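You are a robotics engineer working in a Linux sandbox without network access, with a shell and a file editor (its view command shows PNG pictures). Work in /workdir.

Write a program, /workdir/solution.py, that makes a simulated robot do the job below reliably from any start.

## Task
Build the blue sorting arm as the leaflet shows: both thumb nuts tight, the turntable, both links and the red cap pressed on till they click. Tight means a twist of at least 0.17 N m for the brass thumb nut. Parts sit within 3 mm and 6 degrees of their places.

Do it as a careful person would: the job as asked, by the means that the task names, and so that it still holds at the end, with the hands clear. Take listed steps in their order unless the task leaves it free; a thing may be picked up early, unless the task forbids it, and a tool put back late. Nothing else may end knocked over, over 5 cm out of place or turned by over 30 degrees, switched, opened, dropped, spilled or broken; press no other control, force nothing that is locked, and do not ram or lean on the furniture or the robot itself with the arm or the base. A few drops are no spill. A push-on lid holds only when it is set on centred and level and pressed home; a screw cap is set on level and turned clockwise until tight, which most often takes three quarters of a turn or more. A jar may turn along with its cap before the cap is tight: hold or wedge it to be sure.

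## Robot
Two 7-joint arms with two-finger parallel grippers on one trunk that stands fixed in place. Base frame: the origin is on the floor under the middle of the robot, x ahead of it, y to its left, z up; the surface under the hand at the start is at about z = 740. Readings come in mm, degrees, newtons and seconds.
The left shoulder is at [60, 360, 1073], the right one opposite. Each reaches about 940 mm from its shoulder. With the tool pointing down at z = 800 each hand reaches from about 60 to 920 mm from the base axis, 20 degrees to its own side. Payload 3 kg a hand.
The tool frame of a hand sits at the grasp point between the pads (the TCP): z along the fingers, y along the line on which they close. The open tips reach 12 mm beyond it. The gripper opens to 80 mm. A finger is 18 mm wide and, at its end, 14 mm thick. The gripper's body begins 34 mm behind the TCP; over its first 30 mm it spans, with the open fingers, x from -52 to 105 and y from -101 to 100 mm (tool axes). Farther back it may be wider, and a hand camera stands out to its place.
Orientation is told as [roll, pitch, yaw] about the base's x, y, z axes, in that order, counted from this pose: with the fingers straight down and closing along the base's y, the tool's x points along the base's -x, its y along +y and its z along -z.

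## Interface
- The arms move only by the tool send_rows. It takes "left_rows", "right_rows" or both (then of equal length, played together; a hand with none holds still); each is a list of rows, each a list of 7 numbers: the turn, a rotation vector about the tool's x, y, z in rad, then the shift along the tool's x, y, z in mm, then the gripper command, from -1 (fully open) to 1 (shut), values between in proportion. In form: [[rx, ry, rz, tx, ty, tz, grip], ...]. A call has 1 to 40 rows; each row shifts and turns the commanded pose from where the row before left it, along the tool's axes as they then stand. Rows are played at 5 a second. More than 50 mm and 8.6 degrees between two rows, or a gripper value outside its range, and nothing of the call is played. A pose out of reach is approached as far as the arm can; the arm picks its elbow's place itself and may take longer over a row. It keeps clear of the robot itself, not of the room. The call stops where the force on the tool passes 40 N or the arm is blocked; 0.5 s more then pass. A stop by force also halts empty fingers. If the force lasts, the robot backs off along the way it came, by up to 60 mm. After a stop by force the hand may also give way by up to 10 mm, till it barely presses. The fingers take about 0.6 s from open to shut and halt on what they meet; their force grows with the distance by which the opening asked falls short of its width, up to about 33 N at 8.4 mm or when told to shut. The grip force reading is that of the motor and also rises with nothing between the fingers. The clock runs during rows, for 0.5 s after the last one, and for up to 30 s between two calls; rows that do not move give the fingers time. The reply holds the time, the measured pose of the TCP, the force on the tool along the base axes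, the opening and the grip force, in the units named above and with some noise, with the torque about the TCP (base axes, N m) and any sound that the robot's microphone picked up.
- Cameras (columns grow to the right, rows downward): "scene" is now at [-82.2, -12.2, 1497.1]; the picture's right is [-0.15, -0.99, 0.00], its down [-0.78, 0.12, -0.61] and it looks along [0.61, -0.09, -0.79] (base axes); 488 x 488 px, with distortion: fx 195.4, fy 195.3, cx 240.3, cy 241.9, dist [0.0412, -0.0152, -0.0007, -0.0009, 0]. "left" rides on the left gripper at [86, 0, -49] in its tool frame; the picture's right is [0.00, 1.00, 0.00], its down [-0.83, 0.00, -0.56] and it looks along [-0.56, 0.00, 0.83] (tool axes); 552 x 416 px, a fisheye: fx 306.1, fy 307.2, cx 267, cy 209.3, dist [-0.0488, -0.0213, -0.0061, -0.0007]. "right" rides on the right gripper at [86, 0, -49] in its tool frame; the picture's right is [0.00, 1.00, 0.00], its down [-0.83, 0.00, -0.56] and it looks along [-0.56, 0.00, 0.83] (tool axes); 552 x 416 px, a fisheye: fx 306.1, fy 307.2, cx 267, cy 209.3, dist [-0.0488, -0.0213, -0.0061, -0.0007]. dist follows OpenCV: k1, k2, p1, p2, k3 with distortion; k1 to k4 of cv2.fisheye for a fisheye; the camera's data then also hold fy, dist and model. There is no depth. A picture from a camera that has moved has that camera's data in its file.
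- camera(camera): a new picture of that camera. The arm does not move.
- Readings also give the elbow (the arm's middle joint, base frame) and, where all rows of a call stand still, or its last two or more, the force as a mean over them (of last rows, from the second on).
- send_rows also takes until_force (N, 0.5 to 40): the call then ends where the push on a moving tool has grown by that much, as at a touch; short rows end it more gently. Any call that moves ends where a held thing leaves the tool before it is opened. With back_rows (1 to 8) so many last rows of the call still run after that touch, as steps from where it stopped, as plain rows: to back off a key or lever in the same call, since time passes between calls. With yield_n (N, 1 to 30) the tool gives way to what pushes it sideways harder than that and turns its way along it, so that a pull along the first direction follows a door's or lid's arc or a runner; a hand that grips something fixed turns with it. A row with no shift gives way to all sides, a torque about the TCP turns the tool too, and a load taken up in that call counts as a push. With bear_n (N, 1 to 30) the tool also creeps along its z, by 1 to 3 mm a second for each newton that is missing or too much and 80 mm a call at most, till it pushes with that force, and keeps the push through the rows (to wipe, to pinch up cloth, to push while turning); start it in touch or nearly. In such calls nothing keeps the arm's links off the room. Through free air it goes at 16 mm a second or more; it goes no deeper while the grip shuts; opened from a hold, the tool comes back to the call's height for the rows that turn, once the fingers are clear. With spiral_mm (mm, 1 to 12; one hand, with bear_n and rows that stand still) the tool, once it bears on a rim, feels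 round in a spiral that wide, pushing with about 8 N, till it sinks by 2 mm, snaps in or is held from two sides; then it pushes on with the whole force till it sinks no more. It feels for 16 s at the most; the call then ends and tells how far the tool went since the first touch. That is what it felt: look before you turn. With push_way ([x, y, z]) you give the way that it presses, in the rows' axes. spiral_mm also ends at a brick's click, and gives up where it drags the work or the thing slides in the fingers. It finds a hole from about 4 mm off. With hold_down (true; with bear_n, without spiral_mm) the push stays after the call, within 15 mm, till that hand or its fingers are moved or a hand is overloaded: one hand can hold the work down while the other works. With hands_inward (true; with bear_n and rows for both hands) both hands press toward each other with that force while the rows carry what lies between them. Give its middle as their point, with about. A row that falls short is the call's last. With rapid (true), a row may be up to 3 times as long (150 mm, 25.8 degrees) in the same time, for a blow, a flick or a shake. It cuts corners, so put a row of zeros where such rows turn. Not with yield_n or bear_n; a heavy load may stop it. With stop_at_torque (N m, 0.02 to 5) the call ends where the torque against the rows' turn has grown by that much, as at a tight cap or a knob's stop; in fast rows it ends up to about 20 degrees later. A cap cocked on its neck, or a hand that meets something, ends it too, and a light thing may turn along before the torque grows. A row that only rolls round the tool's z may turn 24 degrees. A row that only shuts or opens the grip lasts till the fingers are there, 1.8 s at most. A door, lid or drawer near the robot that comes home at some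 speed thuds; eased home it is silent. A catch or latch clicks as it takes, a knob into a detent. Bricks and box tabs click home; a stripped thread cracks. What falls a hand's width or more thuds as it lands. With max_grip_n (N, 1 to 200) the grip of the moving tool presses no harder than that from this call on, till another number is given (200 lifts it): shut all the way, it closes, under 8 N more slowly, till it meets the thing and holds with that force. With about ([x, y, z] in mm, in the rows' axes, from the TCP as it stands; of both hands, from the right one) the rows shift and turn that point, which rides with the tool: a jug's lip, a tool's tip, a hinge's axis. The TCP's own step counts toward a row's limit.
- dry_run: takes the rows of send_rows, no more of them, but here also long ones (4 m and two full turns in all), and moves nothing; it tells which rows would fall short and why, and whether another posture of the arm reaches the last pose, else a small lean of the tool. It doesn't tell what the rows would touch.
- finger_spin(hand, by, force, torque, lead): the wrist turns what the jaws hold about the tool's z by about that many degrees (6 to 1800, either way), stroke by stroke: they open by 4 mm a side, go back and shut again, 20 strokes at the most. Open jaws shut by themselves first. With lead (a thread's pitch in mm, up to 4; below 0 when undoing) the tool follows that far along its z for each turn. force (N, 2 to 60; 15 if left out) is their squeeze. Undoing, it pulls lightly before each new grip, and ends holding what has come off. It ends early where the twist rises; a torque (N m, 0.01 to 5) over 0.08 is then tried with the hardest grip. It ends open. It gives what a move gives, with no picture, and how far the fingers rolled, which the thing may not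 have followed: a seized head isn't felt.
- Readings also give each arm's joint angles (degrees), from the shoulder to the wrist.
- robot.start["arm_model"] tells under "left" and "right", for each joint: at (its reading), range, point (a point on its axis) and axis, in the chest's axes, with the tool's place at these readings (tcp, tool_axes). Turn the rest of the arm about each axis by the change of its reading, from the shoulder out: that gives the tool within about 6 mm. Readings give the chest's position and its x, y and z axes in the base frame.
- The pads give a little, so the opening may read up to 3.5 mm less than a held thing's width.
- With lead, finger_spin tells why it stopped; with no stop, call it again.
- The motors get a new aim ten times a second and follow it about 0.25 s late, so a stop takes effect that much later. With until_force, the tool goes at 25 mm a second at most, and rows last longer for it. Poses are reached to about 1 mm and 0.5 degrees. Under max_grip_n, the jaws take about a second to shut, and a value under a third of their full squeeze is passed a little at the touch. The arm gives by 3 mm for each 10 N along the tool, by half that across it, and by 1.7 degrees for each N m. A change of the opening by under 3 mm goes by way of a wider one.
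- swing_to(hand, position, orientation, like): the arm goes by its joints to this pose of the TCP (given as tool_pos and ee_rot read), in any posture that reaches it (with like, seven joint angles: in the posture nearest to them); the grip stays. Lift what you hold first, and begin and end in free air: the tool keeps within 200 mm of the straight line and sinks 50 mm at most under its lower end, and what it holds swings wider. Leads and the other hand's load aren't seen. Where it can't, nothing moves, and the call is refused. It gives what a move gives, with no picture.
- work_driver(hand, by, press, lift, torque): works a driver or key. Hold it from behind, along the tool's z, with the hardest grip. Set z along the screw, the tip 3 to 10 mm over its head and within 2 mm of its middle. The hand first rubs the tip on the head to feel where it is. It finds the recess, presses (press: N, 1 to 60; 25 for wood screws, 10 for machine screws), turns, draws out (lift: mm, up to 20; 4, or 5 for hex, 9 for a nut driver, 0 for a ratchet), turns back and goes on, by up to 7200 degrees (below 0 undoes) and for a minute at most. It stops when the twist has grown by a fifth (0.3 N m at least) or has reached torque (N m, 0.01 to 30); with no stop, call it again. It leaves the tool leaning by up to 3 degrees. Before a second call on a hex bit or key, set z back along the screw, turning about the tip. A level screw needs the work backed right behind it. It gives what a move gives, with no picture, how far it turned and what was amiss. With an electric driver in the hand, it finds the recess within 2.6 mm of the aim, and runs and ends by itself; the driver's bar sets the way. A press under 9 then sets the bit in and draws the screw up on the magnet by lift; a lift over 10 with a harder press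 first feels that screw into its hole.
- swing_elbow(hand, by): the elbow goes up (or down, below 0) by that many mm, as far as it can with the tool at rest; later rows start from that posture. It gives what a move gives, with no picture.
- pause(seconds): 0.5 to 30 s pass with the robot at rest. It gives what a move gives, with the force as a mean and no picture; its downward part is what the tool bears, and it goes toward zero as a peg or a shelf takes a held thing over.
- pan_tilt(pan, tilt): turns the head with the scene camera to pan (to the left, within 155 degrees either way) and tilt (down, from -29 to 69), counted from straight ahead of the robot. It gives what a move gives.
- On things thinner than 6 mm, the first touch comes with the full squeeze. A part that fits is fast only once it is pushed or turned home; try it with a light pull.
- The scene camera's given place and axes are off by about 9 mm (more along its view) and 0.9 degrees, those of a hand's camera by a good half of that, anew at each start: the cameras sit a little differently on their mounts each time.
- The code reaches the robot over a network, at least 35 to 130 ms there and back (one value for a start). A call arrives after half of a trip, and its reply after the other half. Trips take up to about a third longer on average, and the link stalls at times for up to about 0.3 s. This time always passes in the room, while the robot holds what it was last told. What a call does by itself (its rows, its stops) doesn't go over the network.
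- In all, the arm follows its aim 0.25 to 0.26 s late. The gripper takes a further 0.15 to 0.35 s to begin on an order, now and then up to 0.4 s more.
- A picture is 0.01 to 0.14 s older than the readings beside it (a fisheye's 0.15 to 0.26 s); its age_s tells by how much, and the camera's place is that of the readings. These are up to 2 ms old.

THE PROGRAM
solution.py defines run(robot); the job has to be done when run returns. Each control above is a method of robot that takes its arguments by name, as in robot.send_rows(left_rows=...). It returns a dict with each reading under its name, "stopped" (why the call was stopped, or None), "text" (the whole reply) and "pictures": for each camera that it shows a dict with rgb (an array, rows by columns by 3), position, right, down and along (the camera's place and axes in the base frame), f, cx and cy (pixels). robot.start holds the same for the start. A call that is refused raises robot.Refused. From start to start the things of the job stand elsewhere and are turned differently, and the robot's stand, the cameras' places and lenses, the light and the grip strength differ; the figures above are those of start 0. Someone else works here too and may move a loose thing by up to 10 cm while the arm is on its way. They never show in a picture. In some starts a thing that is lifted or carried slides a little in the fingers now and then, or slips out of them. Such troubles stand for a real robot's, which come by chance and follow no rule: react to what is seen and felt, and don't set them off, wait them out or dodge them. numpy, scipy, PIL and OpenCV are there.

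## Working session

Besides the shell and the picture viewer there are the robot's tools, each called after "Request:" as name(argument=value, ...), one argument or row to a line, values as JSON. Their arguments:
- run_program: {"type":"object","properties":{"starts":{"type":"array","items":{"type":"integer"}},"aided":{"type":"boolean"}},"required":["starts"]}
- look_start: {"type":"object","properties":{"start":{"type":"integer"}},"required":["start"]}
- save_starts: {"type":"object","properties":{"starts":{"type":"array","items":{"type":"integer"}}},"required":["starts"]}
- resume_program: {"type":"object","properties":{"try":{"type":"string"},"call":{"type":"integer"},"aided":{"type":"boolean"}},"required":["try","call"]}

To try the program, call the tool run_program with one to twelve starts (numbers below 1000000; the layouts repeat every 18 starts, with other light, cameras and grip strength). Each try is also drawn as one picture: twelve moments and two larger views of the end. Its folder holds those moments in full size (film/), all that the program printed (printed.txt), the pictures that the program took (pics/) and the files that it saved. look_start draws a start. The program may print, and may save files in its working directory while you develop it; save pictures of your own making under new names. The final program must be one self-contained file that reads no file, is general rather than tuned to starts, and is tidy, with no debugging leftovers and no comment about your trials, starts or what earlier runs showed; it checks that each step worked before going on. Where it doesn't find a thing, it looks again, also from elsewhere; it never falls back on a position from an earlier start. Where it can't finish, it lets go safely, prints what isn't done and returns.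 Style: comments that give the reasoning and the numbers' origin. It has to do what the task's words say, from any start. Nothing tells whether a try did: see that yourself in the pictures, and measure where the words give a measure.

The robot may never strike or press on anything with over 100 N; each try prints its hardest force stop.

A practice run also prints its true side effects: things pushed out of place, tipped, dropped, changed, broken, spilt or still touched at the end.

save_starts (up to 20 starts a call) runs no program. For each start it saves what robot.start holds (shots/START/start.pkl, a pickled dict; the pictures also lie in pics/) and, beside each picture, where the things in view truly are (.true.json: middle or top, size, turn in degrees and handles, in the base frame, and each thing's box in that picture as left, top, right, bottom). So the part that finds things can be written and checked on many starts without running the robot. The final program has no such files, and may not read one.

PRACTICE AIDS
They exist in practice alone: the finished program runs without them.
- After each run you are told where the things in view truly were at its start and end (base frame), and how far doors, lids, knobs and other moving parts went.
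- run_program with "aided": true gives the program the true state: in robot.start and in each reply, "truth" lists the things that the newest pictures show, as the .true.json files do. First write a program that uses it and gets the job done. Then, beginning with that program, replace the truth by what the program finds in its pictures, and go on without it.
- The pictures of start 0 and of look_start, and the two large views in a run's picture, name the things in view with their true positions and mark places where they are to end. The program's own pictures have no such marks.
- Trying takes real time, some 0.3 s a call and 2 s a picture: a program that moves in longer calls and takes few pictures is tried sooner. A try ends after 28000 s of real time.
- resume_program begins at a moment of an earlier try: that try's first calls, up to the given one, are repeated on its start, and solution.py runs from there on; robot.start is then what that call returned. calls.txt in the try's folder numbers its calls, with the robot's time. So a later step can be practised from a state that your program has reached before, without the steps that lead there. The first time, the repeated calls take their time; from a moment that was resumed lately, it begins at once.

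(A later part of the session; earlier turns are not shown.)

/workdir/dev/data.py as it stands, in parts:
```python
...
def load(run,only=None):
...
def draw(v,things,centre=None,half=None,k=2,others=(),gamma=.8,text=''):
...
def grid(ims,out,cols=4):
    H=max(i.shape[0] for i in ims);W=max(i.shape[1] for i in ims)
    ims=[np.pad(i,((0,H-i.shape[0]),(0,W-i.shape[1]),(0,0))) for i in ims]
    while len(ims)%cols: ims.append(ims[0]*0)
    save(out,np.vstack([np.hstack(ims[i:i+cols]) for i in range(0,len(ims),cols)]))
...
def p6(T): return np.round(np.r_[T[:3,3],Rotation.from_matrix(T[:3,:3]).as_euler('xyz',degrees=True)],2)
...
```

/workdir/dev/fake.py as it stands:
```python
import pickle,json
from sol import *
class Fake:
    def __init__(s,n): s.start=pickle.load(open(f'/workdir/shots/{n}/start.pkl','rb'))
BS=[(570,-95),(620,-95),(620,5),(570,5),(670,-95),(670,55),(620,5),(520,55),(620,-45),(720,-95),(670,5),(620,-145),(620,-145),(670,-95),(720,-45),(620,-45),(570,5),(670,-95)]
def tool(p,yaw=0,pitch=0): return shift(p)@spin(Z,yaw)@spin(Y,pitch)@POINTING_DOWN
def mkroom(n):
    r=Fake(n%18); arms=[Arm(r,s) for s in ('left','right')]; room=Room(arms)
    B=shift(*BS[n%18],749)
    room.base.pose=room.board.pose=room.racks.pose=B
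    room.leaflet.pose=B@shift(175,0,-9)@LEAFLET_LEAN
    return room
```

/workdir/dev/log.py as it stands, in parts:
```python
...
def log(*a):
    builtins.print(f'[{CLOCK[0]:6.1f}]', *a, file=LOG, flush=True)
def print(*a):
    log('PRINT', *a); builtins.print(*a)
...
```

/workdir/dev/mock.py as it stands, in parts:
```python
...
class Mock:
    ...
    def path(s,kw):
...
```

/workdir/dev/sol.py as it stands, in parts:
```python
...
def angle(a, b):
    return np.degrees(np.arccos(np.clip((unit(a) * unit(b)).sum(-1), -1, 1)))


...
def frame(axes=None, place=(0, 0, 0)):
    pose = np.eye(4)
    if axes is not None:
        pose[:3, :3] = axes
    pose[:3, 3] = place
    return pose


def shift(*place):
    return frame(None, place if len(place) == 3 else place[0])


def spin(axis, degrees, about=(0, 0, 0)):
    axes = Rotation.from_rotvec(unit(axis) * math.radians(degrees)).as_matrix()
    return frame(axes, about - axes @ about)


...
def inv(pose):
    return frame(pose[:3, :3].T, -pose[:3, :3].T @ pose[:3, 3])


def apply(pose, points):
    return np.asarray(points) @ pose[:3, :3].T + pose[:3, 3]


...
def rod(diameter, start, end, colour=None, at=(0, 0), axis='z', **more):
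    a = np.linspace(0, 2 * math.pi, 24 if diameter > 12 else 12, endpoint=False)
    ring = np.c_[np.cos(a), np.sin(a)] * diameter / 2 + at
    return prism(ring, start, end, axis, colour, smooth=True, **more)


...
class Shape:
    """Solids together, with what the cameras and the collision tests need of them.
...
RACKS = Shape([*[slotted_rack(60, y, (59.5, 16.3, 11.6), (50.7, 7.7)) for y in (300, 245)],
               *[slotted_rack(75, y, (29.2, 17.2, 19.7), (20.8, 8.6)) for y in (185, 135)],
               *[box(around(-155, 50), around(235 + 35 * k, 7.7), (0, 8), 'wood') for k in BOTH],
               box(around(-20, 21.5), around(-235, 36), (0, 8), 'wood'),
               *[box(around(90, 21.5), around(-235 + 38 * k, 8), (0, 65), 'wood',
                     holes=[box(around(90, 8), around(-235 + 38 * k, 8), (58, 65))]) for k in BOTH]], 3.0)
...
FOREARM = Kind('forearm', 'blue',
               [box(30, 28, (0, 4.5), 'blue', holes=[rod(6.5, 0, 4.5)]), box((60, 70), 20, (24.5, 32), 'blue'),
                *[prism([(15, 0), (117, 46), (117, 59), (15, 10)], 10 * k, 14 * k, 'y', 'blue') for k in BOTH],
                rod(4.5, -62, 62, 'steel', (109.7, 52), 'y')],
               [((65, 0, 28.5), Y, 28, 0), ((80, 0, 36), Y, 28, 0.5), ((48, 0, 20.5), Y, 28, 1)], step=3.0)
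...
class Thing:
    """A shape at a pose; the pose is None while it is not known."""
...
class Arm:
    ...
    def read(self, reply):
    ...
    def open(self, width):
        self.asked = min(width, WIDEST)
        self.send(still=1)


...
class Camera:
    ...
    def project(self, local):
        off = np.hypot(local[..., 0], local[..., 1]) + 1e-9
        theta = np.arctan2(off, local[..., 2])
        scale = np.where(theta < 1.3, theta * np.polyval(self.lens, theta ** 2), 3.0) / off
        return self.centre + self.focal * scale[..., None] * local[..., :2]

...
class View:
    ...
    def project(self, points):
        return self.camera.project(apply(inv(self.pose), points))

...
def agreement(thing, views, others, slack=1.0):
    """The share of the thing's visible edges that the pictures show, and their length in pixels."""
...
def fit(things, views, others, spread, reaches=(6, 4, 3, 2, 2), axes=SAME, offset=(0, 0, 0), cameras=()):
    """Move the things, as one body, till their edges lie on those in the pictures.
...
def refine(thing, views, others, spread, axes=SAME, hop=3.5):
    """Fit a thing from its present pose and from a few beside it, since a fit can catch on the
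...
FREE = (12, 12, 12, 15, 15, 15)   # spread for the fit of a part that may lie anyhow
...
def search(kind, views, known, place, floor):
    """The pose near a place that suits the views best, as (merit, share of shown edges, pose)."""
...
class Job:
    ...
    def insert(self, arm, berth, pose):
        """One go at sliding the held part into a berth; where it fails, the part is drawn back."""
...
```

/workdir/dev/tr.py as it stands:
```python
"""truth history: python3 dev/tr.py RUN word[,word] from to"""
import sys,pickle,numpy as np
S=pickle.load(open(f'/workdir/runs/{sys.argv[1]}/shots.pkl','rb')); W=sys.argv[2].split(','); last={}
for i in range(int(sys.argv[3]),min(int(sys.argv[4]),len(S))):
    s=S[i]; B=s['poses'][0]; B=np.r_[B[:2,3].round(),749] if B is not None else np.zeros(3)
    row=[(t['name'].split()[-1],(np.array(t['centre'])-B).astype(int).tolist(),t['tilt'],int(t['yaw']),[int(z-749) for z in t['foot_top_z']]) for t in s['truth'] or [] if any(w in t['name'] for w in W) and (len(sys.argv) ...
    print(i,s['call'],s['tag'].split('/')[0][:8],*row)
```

```bash
cd /workdir; export OMP_NUM_THREADS=1 OPENBLAS_NUM_THREADS=1; cat dev/data.py; ./build.sh dev/log.py; cat build.sh; ls runs/028_start28/pics | sed -n '1,5p;380,384p'; grep -n -A400 "== red cap" runs/028_start28/log.txt | grep -E "measure|take |PRINT|verify|pressed" | cut -c1-170 | sed 's/  */ /g' | tail -22
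```

```text
"""offline access to logged views"""
import pickle,glob,time
from fake import *
def save(name,rgb,k=1):
    if k!=1: rgb=cv2.resize(rgb,None,fx=k,fy=k,interpolation=cv2.INTER_CUBIC)
    cv2.imwrite(name,np.ascontiguousarray(np.clip(rgb,0,255).astype(np.uint8)[:,:,::-1]))
def load(run,only=None):
    d=glob.glob(f'/workdir/runs/{run}')[0]; S=pickle.load(open(d+'/shots.pkl','rb'))
    fs=[f for f in sorted(glob.glob(d+'/pics/*.png'),key=lambda f:int(f.split('/')[-1].split('_')[0])) if '/000_' not in f and 'scene' not in f]
    cams={}; V=[]
    for i,(s,f) in enumerate(zip(S,fs)):
        assert s['side'] in f.split('/')[-1]
        if only is not None and i not in only: V.append(None); continue
        rgb=cv2.imread(f)[:,:,::-1].copy()
        if s['side'] not in cams:
            c=cams[s['side']]=Camera(dict(s['pic'],rgb=rgb),s['tool']); c.given=s['given']; c.mount=s['mount']
        hands=[Thing(hand_shape(round(o),side==s['side']),p) for side,(o,p) in zip(('left','right'),s['arms'])]
        v=View(rgb,cams[s['side']],s['tool'],hands); v.rgb=rgb; v.tag=s['tag']; v.side=s['side']; v.truth=s['truth']; v.number=i; v.poses=s['poses']; v.shot=s
        V.append(v)
    return V
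def truths(V):
    T={}
    for v in V:
        for t in v.truth or []:
            if not any(n==t['name'] and norm(np.array(c)-t['centre'])<5 for n,c in T): T[(t['name'],tuple(t['centre']))]=t
    return list(T.values())
def draw(v,things,centre=None,half=None,k=2,others=(),gamma=.8,text=''):
    if centre is None: A=np.array([[k,0,0],[0,k,0.]]); size=(int(552*k),int(416*k))
    else:
        c=v.project(np.array(centre,float)); A=np.array([[k,0,k*(half-c[0])],[0,k,k*(half-c[1])]]); size=(int(2*half*k),)*2
    im=cv2.warpAffine(v.rgb,A,size,flags=cv2.INTER_CUBIC); im=(255*(im/255.)**gamma).astype(np.uint8)
    for t in things:
        if t.pose is None: continue
        px=v.trace(t,[o for o in [*things,*others] if o is not t and o.pose is not None])[1]
        for p in px@A[:,:2].T+A[:,2]: cv2.circle(im,(int(round(p[0])),int(round(p[1]))),1,(255,255,0),-1)
    cv2.putText(im,f'{v.number} {text}',(3,14),0,.5,(255,0,0),1)
    return im
def grid(ims,out,cols=4):
    H=max(i.shape[0] for i in ims);W=max(i.shape[1] for i in ims)
    ims=[np.pad(i,((0,H-i.shape[0]),(0,W-i.shape[1]),(0,0))) for i in ims]
    while len(ims)%cols: ims.append(ims[0]*0)
    save(out,np.vstack([np.hstack(ims[i:i+cols]) for i in range(0,len(ims),cols)]))
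RUNS=['016_start19']+[f'017_start{n}' for n in (36,38,40,41,43,46,47,48,52,53)]
def startof(run): return int(run.split('start')[1])
def p6(T): return np.round(np.r_[T[:3,3],Rotation.from_matrix(T[:3,:3]).as_euler('xyz',degrees=True)],2)
np.set_printoptions(suppress=True,linewidth=200,precision=2)
def calibrated(run,fixed=False):
    V=load(run); B=shift(*BS[startof(run)%18],749)
    base=Thing(BASE,B.copy()); vs=[v for v in V if v.tag in('calib','first','over')]
    cams=list({id(v.camera):v.camera for v in vs}.values())
    fit([base],vs,[],(.01,.01,.01,.01,.01,.01) if fixed else (10,10,.3,.1,.1,3),(24,18,14,10,8,6,4,3,2,2,2),cameras=cams)
    return V,base,B
#!/bin/sh
# ./build.sh [extra dev files]  -> solution.py (and dev/sol.py for offline use)
cd /workdir
python3 - "$@" <<'P'
import glob,sys
body='\n\n\n'.join(open(f).read().strip('\n') for f in sorted(glob.glob('src/*.py')))+'\n'
open('dev/sol.py','w').write(body)
open('solution.py','w').write(body+''.join('\n\n'+open(f).read() for f in sys.argv[1:]))
P
python3 -m py_compile solution.py
000_left.json
000_left.png
000_right.json
000_right.png
000_scene.json
400_left.png
403_left.json
403_left.png
406_left.json
406_left.png
561-[2700.8] take left w 16.0 tcp [ 8.9 -0. 12.5] tilt 15 yaw -91 cost 7.4 home
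584-[2809.5] PRINT red cap: it does not go in
590-[2849.2] verify v216 True 0.66 [-0.4 1.2 0.4 1.4 0.3 -0. ] err [-0.4 0.7 -0.5] tilt 2/0 yaw -0/41 base [668.9 3.5 -0. ]
591-[2856.9] measure v218 red cap True 0.56 [627.1 176.4 763.2 180. 1.8 87.9] err [ 0. -0.8 0.9] tilt 178/180 yaw 88/59
592-[2856.9] take left w 16.0 tcp [-8.1 0. -1.1] tilt 47 yaw 88 cost 7.4 STOPOVER [623.4 176.7 756.7] steep 90
598-[2902.3] measure v222 red cap True 0.60 [630.6 173.1 756.9 180. 90. -29.5] err [-0.9 1.2 -0.1] tilt 90/88 yaw -30/-31
599-[2902.3] take left w 16.0 tcp [ 8.9 -0. 12.5] tilt 15 yaw -30 cost 7.5 home
622-[3018.5] PRINT red cap: it does not go in
628-[3048.0] verify v230 True 0.77 [-0.1 0.4 0.7 -0.3 -0.4 0. ] err [0.2 0.9 0.1] tilt 0/0 yaw -0/38 base [668.5 3.3 -0.1]
629-[3055.7] measure v232 red cap True 0.61 [ 626.2 177. 763.2 -180. 2.2 130. ] err [ 0.3 -0.2 0.9] tilt 178/180 yaw 130/95
630-[3055.7] take left w 16.0 tcp [-6. 0. -3.3] tilt 47 yaw 99 cost 8.0 STOPOVER [623.4 176.5 756.9] steep 90
636-[3105.8] measure v237 red cap True 0.56 [ 628.2 171. 756.9 -180. 90. -26.2] err [-0.5 0.8 -0.1] tilt 90/88 yaw -26/-26
637-[3105.8] take left w 16.0 tcp [ 8.9 -0. 12.5] tilt 15 yaw -26 cost 7.6 home
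660-[3217.3] PRINT red cap: it does not go in
666-[3246.8] verify v245 True 0.75 [ 0.3 0.1 0.5 -0. -0.3 0. ] err [-0.4 0.6 -0.2] tilt 0/0 yaw -0/36 base [668.4 3.2 -0.1]
667-[3254.0] measure v247 red cap True 0.56 [627.8 177.3 762.9 180. 1. 91.1] err [-0.2 0.1 0.5] tilt 179/180 yaw 91/93
668-[3254.0] take left w 16.0 tcp [-4.9 0. -2.2] tilt 46 yaw 91 cost 7.8 STOPOVER [549.6 459.9 747.7] steep 90
674-[3295.3] measure v251 red cap True 0.55 [553. 467.2 746.5 0. 84.4 -91.6] err [-0.2 0.9 -0.8] tilt 84/86 yaw -92/267
675-[3295.3] take left w 16.0 tcp [-8.9 0. 12.5] tilt 9 yaw 88 cost 8.6 home
683-[3336.4] pressed click [ 0.8 -0.4 -2.2 -0.5 -0.4 0.4]
684-[3349.5] verify v255 True 0.87 [-0.1 -0.1 -0.4 0.4 0.8 0. ] err [-0.6 0.3 -1.6] tilt 1/0 yaw 0/8 base [668.5 3.5 0.1]
686-[3364.5] PRINT The sorting arm is built.
```

```bash
cd /workdir/dev; export OMP_NUM_THREADS=1 OPENBLAS_NUM_THREADS=1; cat > /tmp/a.py <<'E'
import sys; sys.path.insert(0,'/workdir/dev')
from data import *
idx=[191,192,205,206,221,222,236,237,250,251,179,180]
V=load('028_start28',idx+[i+1 for i in idx])
ims=[]
for i in idx:
    v=V[i]; t=[t for t in v.truth if 'cap' in t['name']][0]
    if i==191: print(t)
    ims.append(draw(v,[],t['centre'],28,5,text=str((t['tilt'],t['yaw']))))
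grid(ims,'/workdir/v/a.png',4)
E
python3 /tmp/a.py
```

```text
{'name': 'red end cap', 'centre': [518.0, -201.0, 757.0], 'size': [16.0, 16.0, 14.0], 'yaw': 147.0, 'tilt': 86, 'foot_top_z': [746.0, 768.0]}
```

View /workdir/v/a.png

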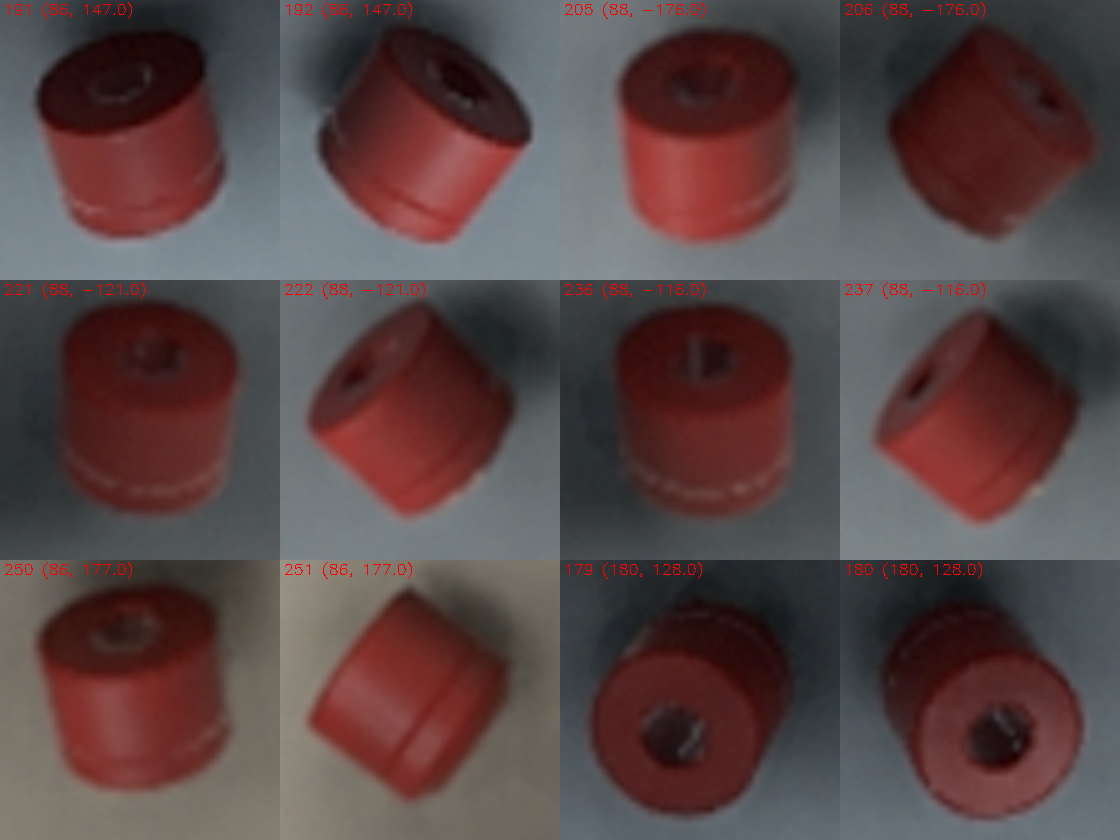

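```bash
cd /workdir/dev; export OMP_NUM_THREADS=1 OPENBLAS_NUM_THREADS=1; cat > /tmp/a.py <<'E'
import sys,re; sys.path.insert(0,'/workdir/dev')
from data import *
ims=[]
for d in sorted(glob.glob('/workdir/runs/028_*')+glob.glob('/workdir/runs/020_*')):
    L=open(d+'/log.txt').read()
    m=re.search(r'measure v(\d+) red cap',L)
    if not m: continue
    i=int(m[1]); V=load(d.split('/')[-1],[i-1,i])
    for v in V[i-1:i+1]:
        t=[t for t in v.truth if 'cap' in t['name']][0]
        ims.append(draw(v,[],t['centre'],28,3,text=d[-2:]+' '+str((t['tilt']))))
grid(ims,'/workdir/v/a.png',8)
E
python3 /tmp/a.py
```

```text
(no output)
```

View /workdir/v/a.png

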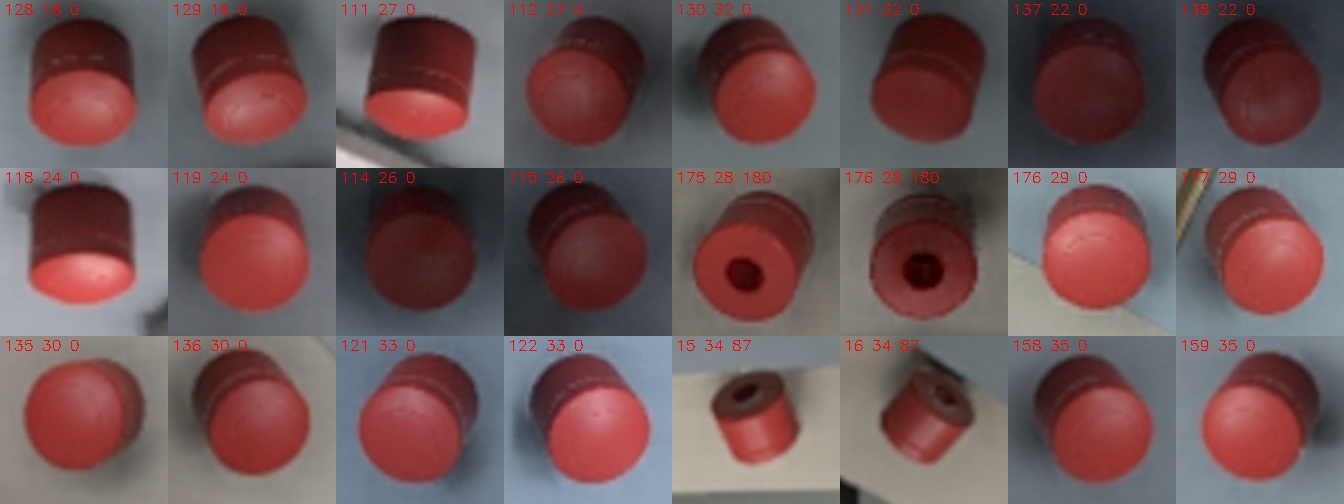

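```bash
cd /workdir/dev; export OMP_NUM_THREADS=1 OPENBLAS_NUM_THREADS=1; cat > /tmp/a.py <<'E'
import sys,re; sys.path.insert(0,'/workdir/dev')
from data import *
cases=[]
for d in sorted(glob.glob('/workdir/runs/028_*')+glob.glob('/workdir/runs/020_*')):
    L=open(d+'/log.txt').read()
    ms=[(int(m[1]),np.array(m[2].split(),float)) for m in re.finditer(r'measure v(\d+) red cap True \S+ \[([^\]]*)\]',L)]
    V=load(d.split('/')[-1],[j for i,_ in ms for j in (i-1,i)])
    for i,p in ms:
        t=[t for t in V[i].truth if 'cap' in t['name']][0]
        pose=frame(Rotation.from_euler('xyz',p[3:],degrees=True).as_matrix(),p[:3])
        if abs(t['tilt']-90)<45: 
            ax=spin(Z,t['yaw']+90)[:3,0]
        else: ax=Z*np.sign(90-t['tilt'])
        wrong=pose[:3,2]@ax<0
        if wrong: pose=pose@spin(Y,180,(0,0,6.5))
        cases.append((d[-11:],i,V[i-1:i+1],pose,t,wrong))
def mk(d1,h1,d2,h2): return Shape([rod(d1,0,h1,'red'),rod(d2,h1,h2,'red')])
def score(*a):
    sh=mk(*a); r=[]
    for _,_,vs,pose,t,_ in cases:
        th=Thing(sh,pose); fit([th],vs,[],(2,2,2,5,5,5),(4,3,2,2)); r.append(agreement(th,vs,[],.7)[0])
    return np.mean(r)
p=[15.8,10.5,15,13]; best=score(*p); print(len(cases),best)
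for step in (.4,.2):
  for rep in range(2):
    for k in range(4):
        for s in (step,-step):
            q=list(p); q[k]+=s; v=score(*q)
            if v>best: best,p=v,q
print(p,best)
sh=mk(*p)
a=np.radians(np.arange(0,360,30)); circle=np.c_[np.cos(a),np.sin(a),0*a]
for name,i,vs,pose,t,wrong in cases:
    th=Thing(sh,pose); share=refine(th,vs,[],(2,2,2,5,5,5)); out=[]
    fl=Thing(sh,pose@spin(Y,180,sh.middle)); s2=refine(fl,vs,[],(2,2,2,5,5,5))
    for v in vs:
        for z,k in ((0,-1),(p[3],1)):
            ang=angle(k*th.pose[:3,2],v.eye-th.middle)
            if ang<80:
                def red(r): return cv2.remap(v.image,v.project(apply(th.pose,r*circle+z*Z))[None].astype(np.float32),None,cv2.INTER_LINEAR)[0,:,0]
                out.append('%s %2.0f %+.2f'%('hole' if k<0 else 'top ',ang,1-red(1.3).mean()/red(5).mean()))
    print(name,i,t['tilt'],'W' if wrong else ' ','%.2f %.2f'%(share,s2),(apply(th.pose,(0,0,7))-t['centre']).round(1),out)
E
time python3 /tmp/a.py
```

```text
25 0.6337205112714911
[15.4, 9.700000000000001, 15.4, 12.2] 0.7812481014072361
020_start18 129 0   0.93 0.89 [ 0.1  0.5 -0.1] ['top  42 -0.07', 'top  48 -0.08']
020_start27 112 0   0.82 0.82 [ 0.3  0.4 -0.3] ['top  62 -0.02', 'top  32 -0.10']
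020_start32 131 0   0.88 0.88 [-0.3  0.1 -0.6] ['top  32 -0.01', 'top  47 +0.01']
028_start22 138 0   0.85 0.84 [ 0.2 -0.5  0. ] ['top  23 -0.02', 'top  32 -0.01']
028_start24 119 0   0.80 0.82 [-0.   0.3 -0.8] ['top  59 -0.04', 'top  23 -0.00']
028_start26 115 0   0.86 0.87 [ 0.3 -0.1 -1. ] ['top  24 +0.00', 'top  32 -0.03']
028_start28 176 180   0.82 0.83 [-0.1  0.2 -0.1] ['hole 30 +0.61', 'hole 26 +0.68']
028_start28 180 180   0.84 0.83 [0.3 0.1 0.4] ['hole 30 +0.57', 'hole 32 +0.71']
028_start28 186 180   0.91 0.91 [-0.2  0.8 -0.1] ['hole  4 +0.65', 'hole 46 +0.78']
028_start28 188 180   0.85 0.87 [-0.4  0.3  0.5] ['hole 46 +0.75', 'hole 31 +0.69']
028_start28 192 86   0.90 0.91 [-0.8 -2.   0.3] ['top  54 +0.15', 'top  64 +0.46']
028_start28 202 180   0.74 0.75 [-0.3  0.   0. ] ['hole 22 +0.63', 'hole 29 +0.61']
028_start28 206 88 W 0.80 0.82 [ 0.7  0.  -0.2] ['hole 47 +0.25', 'hole 68 +0.20']
028_start28 218 180   0.86 0.79 [ 0.  -0.6  0.2] ['hole 42 +0.76', 'hole 45 +0.79']
028_start28 222 88 W 0.89 0.88 [-0.5  0.9  0.2] ['hole 50 +0.21', 'hole 69 +0.12']
028_start28 232 180   0.84 0.83 [ 0.2 -0.2 -0.3] ['hole 44 +0.65', 'hole 30 +0.73']
028_start28 237 88 W 0.79 0.77 [-0.1  0.3 -0. ] ['hole 47 +0.34', 'hole 70 +0.24']
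028_start28 247 180   0.90 0.89 [-0.2  0.3  0. ] ['hole 44 +0.69', 'hole 45 +0.78']
028_start28 251 86   0.80 0.74 [-0.3  0.4 -0.5] ['hole 57 +0.18']
028_start29 177 0   0.89 0.87 [-0.   0.7 -0.3] ['top  23 -0.00', 'top  31 -0.01']
028_start30 136 0   0.88 0.87 [-0.7 -0.5 -0.7] ['top  21 -0.02', 'top  31 -0.02']
028_start33 122 0   0.95 0.88 [-0.4  0.2  0.7] ['top  32 -0.01', 'top  32 -0.02']
028_start34 16 87 W 0.86 0.90 [ 1.8  0.1 -0.5] ['top  51 +0.50', 'top  58 +0.31']
028_start34 196 87 W 0.76 0.83 [1.5 0.4 0.1] ['top  77 +0.17', 'hole 58 -0.04']
028_start35 159 0   0.88 0.90 [-0.2  0.3 -0.2] ['top  32 -0.01', 'top  33 -0.01']
real	0m13.720s
user	0m12.283s
sys	0m0.215s
```

```bash
cd /workdir; grep -n -A400 "== forearm" runs/028_start23/log.txt | grep -v "^[0-9]*-\[.*\]       #.*until_force" | cut -c1-190 | sed 's/  */ /g' | head -60; cd dev; python3 tr.py 028_start23 forearm 225 262 all | cut -c1-150
```

```text
361:[1971.8] == forearm #1139
362-[1978.6] measure v190 forearm True 0.67 [ 650.4 -178.6 756.9 -0.2 0.4 -0.7] err [ 0.6 -0.2 0.1] tilt 0/0 yaw -1/-1
363-[1978.6] take right w 28.0 tcp [65. 0. 34.5] tilt 0 yaw -1 cost 0.9 home
365-[1997.5] PRINT forearm: it slipped out of the fingers
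366:[1997.5] == forearm #1155
367-[1997.5] find [('forearm', array([ 701. , -179.4, 826. ]))]
368-[2034.4] measure v196 forearm False 0.44 None 
369-[2041.5] measure v198 forearm True 0.45 [ 652.1 -178.4 757.3 -165.2 -35.7 -2.2] err [ 8.4 5.9 -22.1] tilt 142/0 yaw -2/0
370-[2047.7] measure v200 forearm False 0.43 None 
371-[2047.7] PRINT forearm: it is not to be seen
372:[2047.7] == forearm #1182
373-[2047.7] find [('forearm', array([ 710.4, -173.1, 763.9]))]
374-[2082.4] measure v205 forearm False 0.48 None 
375-[2089.3] measure v207 forearm False 0.36 None 
376-[2096.6] measure v209 forearm False 0.38 None 
377-[2138.5] measure v215 forearm True 0.41 [ 653. -177.7 756.6 -158.4 -43. -6.6] err [ 7.9 5.7 -14.7] tilt 133/0 yaw -7/0
378-[2145.2] measure v217 forearm True 0.48 [ 651.8 -178.4 755.9 -163.6 -42.8 -5. ] err [ 7. 3.9 -16.2] tilt 135/0 yaw -5/0
379-[2145.2] PRINT forearm: there is no grip on it
380:[2145.2] == forearm #1241
381-[2151.8] measure v219 forearm True 0.43 [ 651.6 -178.5 756.7 -164.2 -42.7 -4.6] err [ 6.8 3.9 -15.5] tilt 135/0 yaw -5/0
382-[2151.8] PRINT forearm: there is no grip on it
383:[2151.8] == forearm #1247
384-[2158.4] measure v221 forearm True 0.41 [ 651.7 -178.4 757.4 -162.9 -42.8 -5.2] err [ 6.8 4.1 -14.6] tilt 135/0 yaw -5/0
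385-[2158.4] PRINT forearm: there is no grip on it
386:[2158.4] == forearm #1253
387-[2164.9] measure v223 forearm True 0.39 [ 651.5 -178.6 757.7 -162.8 -42.3 -5.1] err [ 6.7 4. -14.9] tilt 135/0 yaw -5/0
388-[2164.9] PRINT forearm: there is no grip on it
389:[2164.9] == forearm #1259
390-[2171.8] measure v225 forearm True 0.41 [ 651.6 -178.6 757.6 -162.4 -42.4 -5.3] err [ 6.8 4. -14.7] tilt 135/0 yaw -5/0
391-[2171.8] PRINT forearm: there is no grip on it
392:[2171.8] == forearm #1265
393-[2178.4] measure v227 forearm True 0.41 [ 651.5 -178.7 757.8 -163.1 -42. -4.9] err [ 6.8 4. -15. ] tilt 135/0 yaw -5/0
394-[2178.4] PRINT forearm: there is no grip on it
395:[2178.4] == forearm #1271
396-[2185.0] measure v229 forearm True 0.48 [ 651.2 -178.7 758.7 -163.5 -41.8 -4.6] err [ 6.5 4.1 -14.4] tilt 136/0 yaw -5/0
397-[2185.0] PRINT forearm: there is no grip on it
398:[2185.0] == forearm #1277
399-[2191.6] measure v231 forearm True 0.44 [ 651.6 -178.6 757.4 -162.5 -42.5 -5.3] err [ 6.8 4. -14.9] tilt 135/0 yaw -5/0
400-[2191.6] PRINT forearm: there is no grip on it
401:[2191.6] == forearm #1283
402-[2198.2] measure v233 forearm True 0.45 [ 652. -178.5 756.6 -162.7 -43. -5.3] err [ 7.1 4. -15.2] tilt 134/0 yaw -5/0
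403-[2198.2] PRINT forearm: there is no grip on it
404:[2198.2] == forearm #1289
405-[2204.9] measure v235 forearm True 0.46 [ 651.6 -178.7 757.5 -162.8 -42.4 -5.1] err [ 6.8 4. -15. ] tilt 135/0 yaw -5/0
406-[2204.9] PRINT forearm: there is no grip on it
407-[2211.4] PRINT Not done: forearm, red cap
408-[2211.4] end, cpu 269 pictures 236
225 1265 look ('forearm', [33, -233, 37], 0, -90, [8, 66])
226 1268 look ('forearm', [33, -233, 37], 0, -90, [8, 66])
227 1271 look ('forearm', [33, -233, 37], 0, -90, [8, 66])
228 1274 look ('forearm', [33, -233, 37], 0, -90, [8, 66])
229 1277 look ('forearm', [33, -233, 37], 0, -90, [8, 66])
230 1280 look ('forearm', [33, -233, 37], 0, -90, [8, 66])
231 1283 look ('forearm', [33, -233, 37], 0, -90, [8, 66])
232 1286 look ('forearm', [33, -233, 37], 0, -90, [8, 66])
233 1289 look ('forearm', [33, -233, 37], 0, -90, [8, 66])
234 1292 look ('forearm', [33, -233, 37], 0, -90, [8, 66])
235 1295 look ('forearm', [33, -233, 37], 0, -90, [8, 66])
```

```bash
cd /workdir/dev; export OMP_NUM_THREADS=1 OPENBLAS_NUM_THREADS=1; cat > /tmp/a.py <<'E'
import sys,re; sys.path.insert(0,'/workdir/dev')
from data import *
idx=[189,190,192,195,196,216]
V=load('028_start23',idx); ims=[]
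for i in idx:
    v=V[i]; B=v.poses[0]
    f=Thing(FOREARM.shape,B@shift(-20,-235,8)); r=Thing(RACKS,B)
    s0=agreement(f,[v],[r]); s=refine(f,[v],[r],FREE,f.pose); print(i,s0,s,p6(inv(B)@f.pose))
    ims.append(draw(v,[f],f.middle,130,1.7,others=[r],text='%.2f'%s))
grid(ims,'/workdir/v/a.png',3)
print([p6(r) for r in FOREARM.rests])
E
python3 /tmp/a.py
```

```text
189 (np.float64(0.4464189172010744), np.float64(1368.899394216855)) 0.7065754531472817 [ -16.61 -233.49    9.78   -0.22    0.67    0.16]
190 (np.float64(0.31753246678856345), np.float64(1264.5960653955124)) 0.7607645157055994 [ -14.26 -232.     13.24    0.56   -0.02   -0.5 ]
192 (np.float64(0.3409221714813404), np.float64(1623.6089964772307)) 0.8540370531751051 [ -16.61 -234.41    7.58    0.66   -0.05    0.52]
195 (np.float64(0.23771831261965948), np.float64(1556.575839236778)) 0.7837592894673875 [ -16.81 -233.85    8.91    0.97   -0.18    0.96]
196 (np.float64(0.45428423589118405), np.float64(1388.0937442688878)) 0.6776247480801165 [ -16.73 -233.02    9.71   -0.11    0.76   -0.23]
216 (np.float64(0.385450665776661), np.float64(1464.497791861358)) 0.7136327962722686 [ -15.71 -231.09   12.37    0.8    -1.03    0.19]
[array([-83.07,   0.  ,   6.84,   0.  ,  24.58,   0.  ]), array([ 83.  ,   0.  ,   9.88, 180.  , -22.43, 180.  ])]
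```

View /workdir/v/a.png

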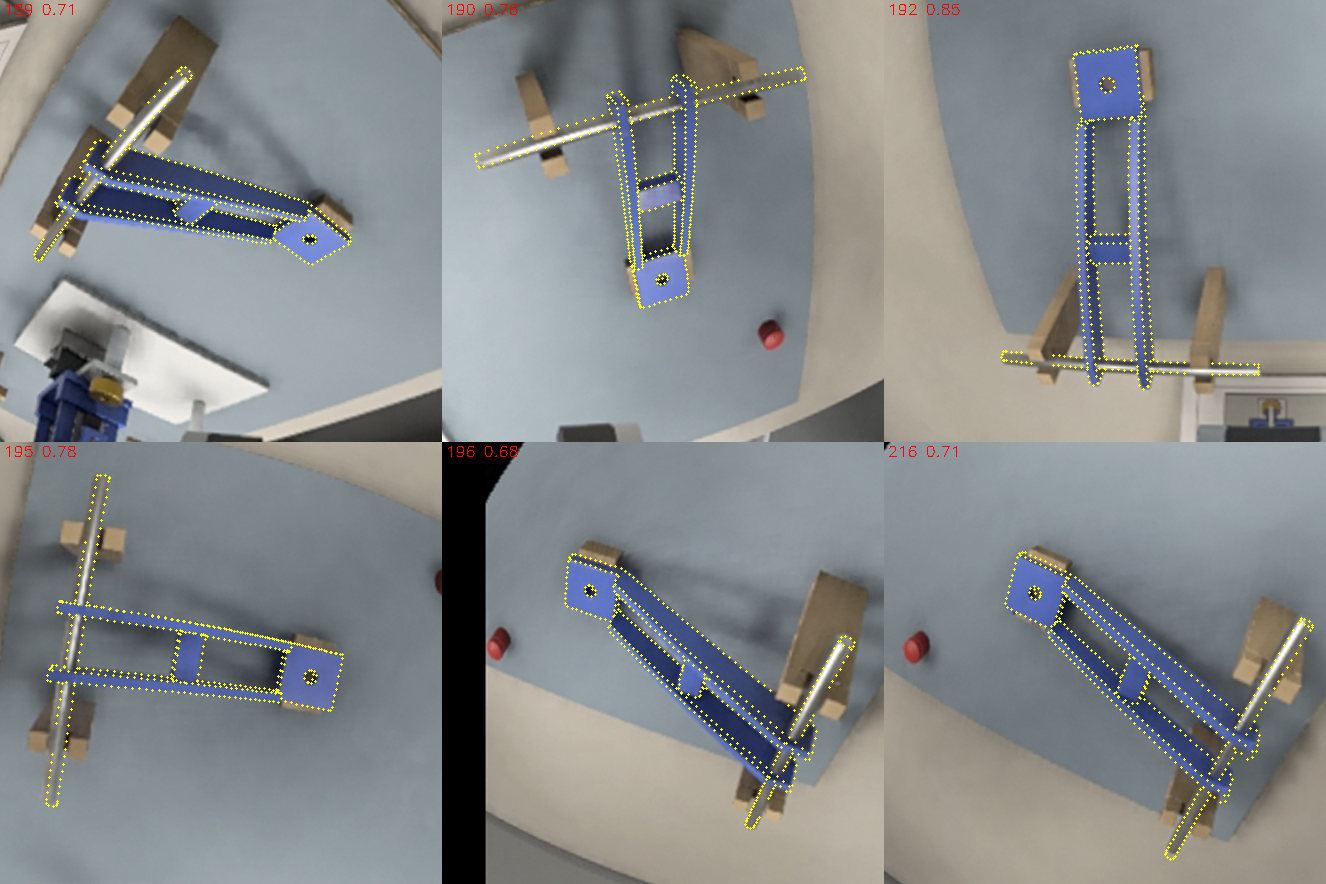

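```bash
cd /workdir; for r in runs/028_*; do echo "--- $r"; grep -E "PRINT|Error" $r/log.txt | grep -v "link: it does not go in\|red cap: it does not go\|forearm: there is no" | cut -c1-130; done; grep -A12 "Error" runs/028_start24/log.txt | head -20
```

```text
--- runs/028_start21
[2179.7] PRINT right link: it has moved since it was measured
[2441.2] PRINT Not done: right link, left link, electromagnet, wooden head, forearm, red cap
--- runs/028_start22
[ 932.5] PRINT left small servo: it is not to be seen
[1338.5] PRINT left link: the right hand was stopped on its way (out of reach)
[1674.4] PRINT The sorting arm is built.
--- runs/028_start23
[ 491.8] PRINT right thumb nut: it slipped out of the fingers
[ 537.5] PRINT right thumb nut: it slipped out of the fingers
[ 871.3] PRINT right side plate: it slipped out of the fingers
[1048.6] PRINT right small servo: it slipped out of the fingers
[1253.7] PRINT right link: it has moved since it was measured
[1997.5] PRINT forearm: it slipped out of the fingers
[2047.7] PRINT forearm: it is not to be seen
[2211.4] PRINT Not done: forearm, red cap
--- runs/028_start24
[ 104.7] PRINT large servo: 'NoneType' object is not subscriptable
[ 104.7] Error Traceback (most recent call last):
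TypeError: 'NoneType' object is not subscriptable
[1343.8] PRINT The sorting arm is built.
--- runs/028_start25
[ 611.5] PRINT right thumb nut: the right hand has no clear way there
[1358.4] PRINT right link: it has moved since it was measured
[1508.9] PRINT right link: it has moved since it was measured
[1517.7] PRINT right link: it has moved since it was measured
[2054.4] PRINT Not done: right link, left link, electromagnet, wooden head, forearm, red cap
--- runs/028_start26
[1285.8] PRINT The sorting arm is built.
--- runs/028_start28
[ 641.2] PRINT right thumb nut: it did not come tight
[2444.4] PRINT red cap: the red cap is not where it was
[3364.5] PRINT The sorting arm is built.
--- runs/028_start29
[2392.3] PRINT The sorting arm is built.
--- runs/028_start30
[ 972.1] PRINT left small servo: it does not go in
[1001.9] PRINT left small servo: 'NoneType' object is not subscriptable
[1001.9] Error Traceback (most recent call last):
TypeError: 'NoneType' object is not subscriptable
[1306.6] PRINT wooden head: it slipped out of the fingers
[1504.9] PRINT The sorting arm is built.
--- runs/028_start33
[ 981.9] PRINT left link: it has moved since it was measured
[1054.4] PRINT electromagnet: it slipped out of the fingers
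[1283.0] PRINT The sorting arm is built.
--- runs/028_start34
[ 286.2] PRINT left thumb nut: the right small servo is not where it was
[2061.7] PRINT electromagnet: it slipped out of the fingers
[2391.0] PRINT The sorting arm is built.
--- runs/028_start35
[ 235.2] PRINT left thumb nut: it slipped out of the fingers
[1919.7] PRINT The sorting arm is built.
[ 104.7] Error Traceback (most recent call last):
  File "solution.py", line 2302, in succeeds
    try: action(*arguments)
         ~~~~~~^^^^^^^^^^^^
  File "solution.py", line 2265, in g
    out = f(self, *a, **k)
  File "solution.py", line 2181, in advance
    self.attempt(part)
    ~~~~~~~~~~~~^^^^^^
  File "solution.py", line 2154, in attempt
    self.take(part, carry, planner.out)
    ~~~~~~~~~^^^^^^^^^^^^^^^^^^^^^^^^^^
  File "solution.py", line 2265, in g
--
TypeError: 'NoneType' object is not subscriptable

[ 104.7] == large servo #60
[ 104.7]   find [('large servo', array([ 377.3, -115.7,  751.8]))]
[ 109.9]       swing left True [ 51.  -4. -18. 140. -30.  42. -61.] 
[ 111.8]       swing left True [ 12. -21.  -8. 146. -14.  53. -43.] 
```

```bash
cd /workdir; grep -A26 "Error Trace" runs/028_start24/log.txt | tail -12; sed -n 1,16p runs/028_start24/log.txt | cut -c1-170;  grep -A40 "TypeError" runs/028_start24/log.txt | grep -E "measure|take" | head -5| cut -c1-170; echo; grep -B22 "Error Trace" runs/028_start30/log.txt | cut -c1-170 | sed 's/  */ /g'; grep -A26 "Error Trace" runs/028_start30/log.txt | tail -10
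```

```text
    self.reach_for(arm, part, tool, width)
    ~~~~~~~~~~~~~~^^^^^^^^^^^^^^^^^^^^^^^^
  File "solution.py", line 1974, in reach_for
    self.eyes.check(self.eyes.picture(arm), part)
    ~~~~~~~~~~~~~~~^^^^^^^^^^^^^^^^^^^^^^^^^^^^^^
  File "solution.py", line 1592, in check
    if other.pose is not None and not other.fitted and norm(other.middle - part.middle) < 170 \
                                                                           ^^^^^^^^^^^
  File "solution.py", line 482, in middle
    return apply(self.pose, self.shape.middle)
  File "solution.py", line 80, in apply
    return np.asarray(points) @ pose[:3, :3].T + pose[:3, 3]
[  27.6]       swing right True [  35.   45.    0.   73.   10.   77. -149.] 
[  55.2] base [619.8   5.3 748.2   0.   -0.1  -0. ] leaflet [193.4 -15.1  -9.   -0.   30.    5.2]
[  55.2]    large servo [411.1 -91.1 768.1 115.6   5.  -99.4]
[  55.2]    left thumb nut [ 571.6  159.   747.9   -1.    -0.6 -178.8]
[  55.2]    right thumb nut [546.5 393.5 738.3   8.5   2.5 -59.9]
[  55.2]    turntable [ 489.3 -159.3  747.8   -0.2    0.1   -4.7]
[  55.2]    bridge [ 508.  -315.   748.3    0.2   -0.3  103.8]
[  55.2]    electromagnet [389.  -71.8 740.4  -2.8  -0.8  80. ]
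[  55.2]    wooden head [485.1 130.7 748.    0.2   0.  139.4]
[  55.2]    forearm [ 648.4 -387.7  757.3    0.7   25.3   97.8]
[  55.2]    red cap [710.3  46.2 747.6  -0.5   0.1  40. ]
[  55.2] == large servo #48
[  91.7]       swing left True [  58.   45.    1.   79.   -1.   91. -180.] 
[  93.0]   measure v14 large servo True 0.43 [ 398.  -106.   763.7  119.9    0.4  -90.7] err [ -21.7 -124.7  -12.2] tilt 120/0 yaw -91/116
[  93.0]   take left w 54.0 tcp [10.  11.5 33.7] tilt 30 yaw 179 cost 6.6 STOPOVER [ 580.  -125.4  758.1] steep 90
[ 104.7]       shown large servo 0.08 1118
[ 137.7]   measure v20 large servo True 0.67 [403.3  -0.  738.2   0.9  -0.6 116.1] err [ 0.4 -0.1 -1.9] tilt 1/0 yaw 116/116
[ 143.9]   measure v22 large servo True 0.66 [403.3  -0.1 738.5   0.9  -0.4 116.1] err [ 0.4 -0.1 -1.7] tilt 1/0 yaw 116/116
[ 143.9]   take right w 20.0 tcp [10.  0. 32.] tilt 1 yaw 116 cost 0.7 home
[ 161.2]   taken o 19.5 miss [-0.1  0.  -0.2 -0.  -0.2  0. ]
[ 205.6]   measure v28 clamp plate True 0.85 [464.6 240.4 756.3  -0.1  -0.1   0. ] err [-0.4  0.4 -0.2] tilt 0/0 yaw 0/0

[ 921.2] #395 {'bear_n': 6} [ 619.2 -131.7 882.9] F [0.3 0.4 4.5] o 12.5 
[ 938.0] #396 {'bear_n': 6, 'spiral_mm': 3} [ 619. -133.7 882.7] F [0.8 1.1 3.7] o 12.5 
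[ 938.0] seated short 40.7 [-0.3 -2.5 40.7 0.1 -0.4 -0.8]
[ 943.5] INSERT FAILED
[ 944.9] hold v72 [0.61] change [-0. 0. 0.1 -0.1 0.8 -0.6] err [-0.5 2. 1.1] tilt 1/90 yaw 0/-90
[ 944.9] seat at [ 619.9 -112.8 823. 0. 0. -0.5] tilt 1 #403
[ 948.3] #405 {'until_force': 3} [ 619.3 -131.8 883.5] F [-0.6 0. 1.1] o 12.5 stopped in row 3 (left hand): touch 
[ 949.7] #406 {'bear_n': 6} [ 619.6 -131.8 883. ] F [-1.5 0.5 5. ] o 12.5 
[ 966.5] #407 {'bear_n': 6, 'spiral_mm': 3} [ 620.1 -134.5 883. ] F [1. 0.7 5.8] o 12.5 
[ 966.5] seated short 40.7 [ 0.7 -3.4 40.8 0. -0.2 -0.3]
[ 972.1] INSERT FAILED
[ 972.1] PRINT left small servo: it does not go in
[ 972.1] == left small servo #411
[ 972.1] hold v73 [0.6] change [ 0.1 0. -0.1 -0.1 0.3 0.1] err [0.6 2.4 1.6] tilt 1/90 yaw -0/270
[ 975.6] hold v74 [0.65, 0.68, 0.54] change [-2. -0.2 1.6 0.2 -1.3 1. ] err [0.1 0.3 0.1] tilt 1/91 yaw -1/270
[ 979.6] #417 {'until_force': 3} [577.8 9.6 769.3] F [ 0.2 -0.5 0.6] o 12.5 stopped in row 3 (left hand): touch 
[ 979.6] lowered [-1.2 0. 2. 0.1 0. 0. ] tilt 0
[ 990.2] verify v76 True 0.65 [ 0.1 0.3 1.4 0.5 -0. 0.4] err [ 0.2 -0.4 -0.4] tilt 0/0 yaw 1/1 base [ 618.3 -145.6 0.2]
[ 996.2] measure v78 left small servo True 0.56 [578.8 24.6 749.3 -0.5 -0.3 -0.1] err [-12.3 26.2 -0.5] tilt 1/91 yaw -0/260
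[ 996.2] take left w 13.0 tcp [ 0. -17. 22.] tilt 1 yaw -90 cost 2.3 home
[1001.9] shown left small servo 0.01 715
[1001.9] PRINT left small servo: 'NoneType' object is not subscriptable
[1001.9] Error Traceback (most recent call last):
  File "solution.py", line 1974, in reach_for
    self.eyes.check(self.eyes.picture(arm), part)
    ~~~~~~~~~~~~~~~^^^^^^^^^^^^^^^^^^^^^^^^^^^^^^
  File "solution.py", line 1592, in check
    if other.pose is not None and not other.fitted and norm(other.middle - part.middle) < 170 \
                                                                           ^^^^^^^^^^^
  File "solution.py", line 482, in middle
    return apply(self.pose, self.shape.middle)
  File "solution.py", line 80, in apply
    return np.asarray(points) @ pose[:3, :3].T + pose[:3, 3]
```

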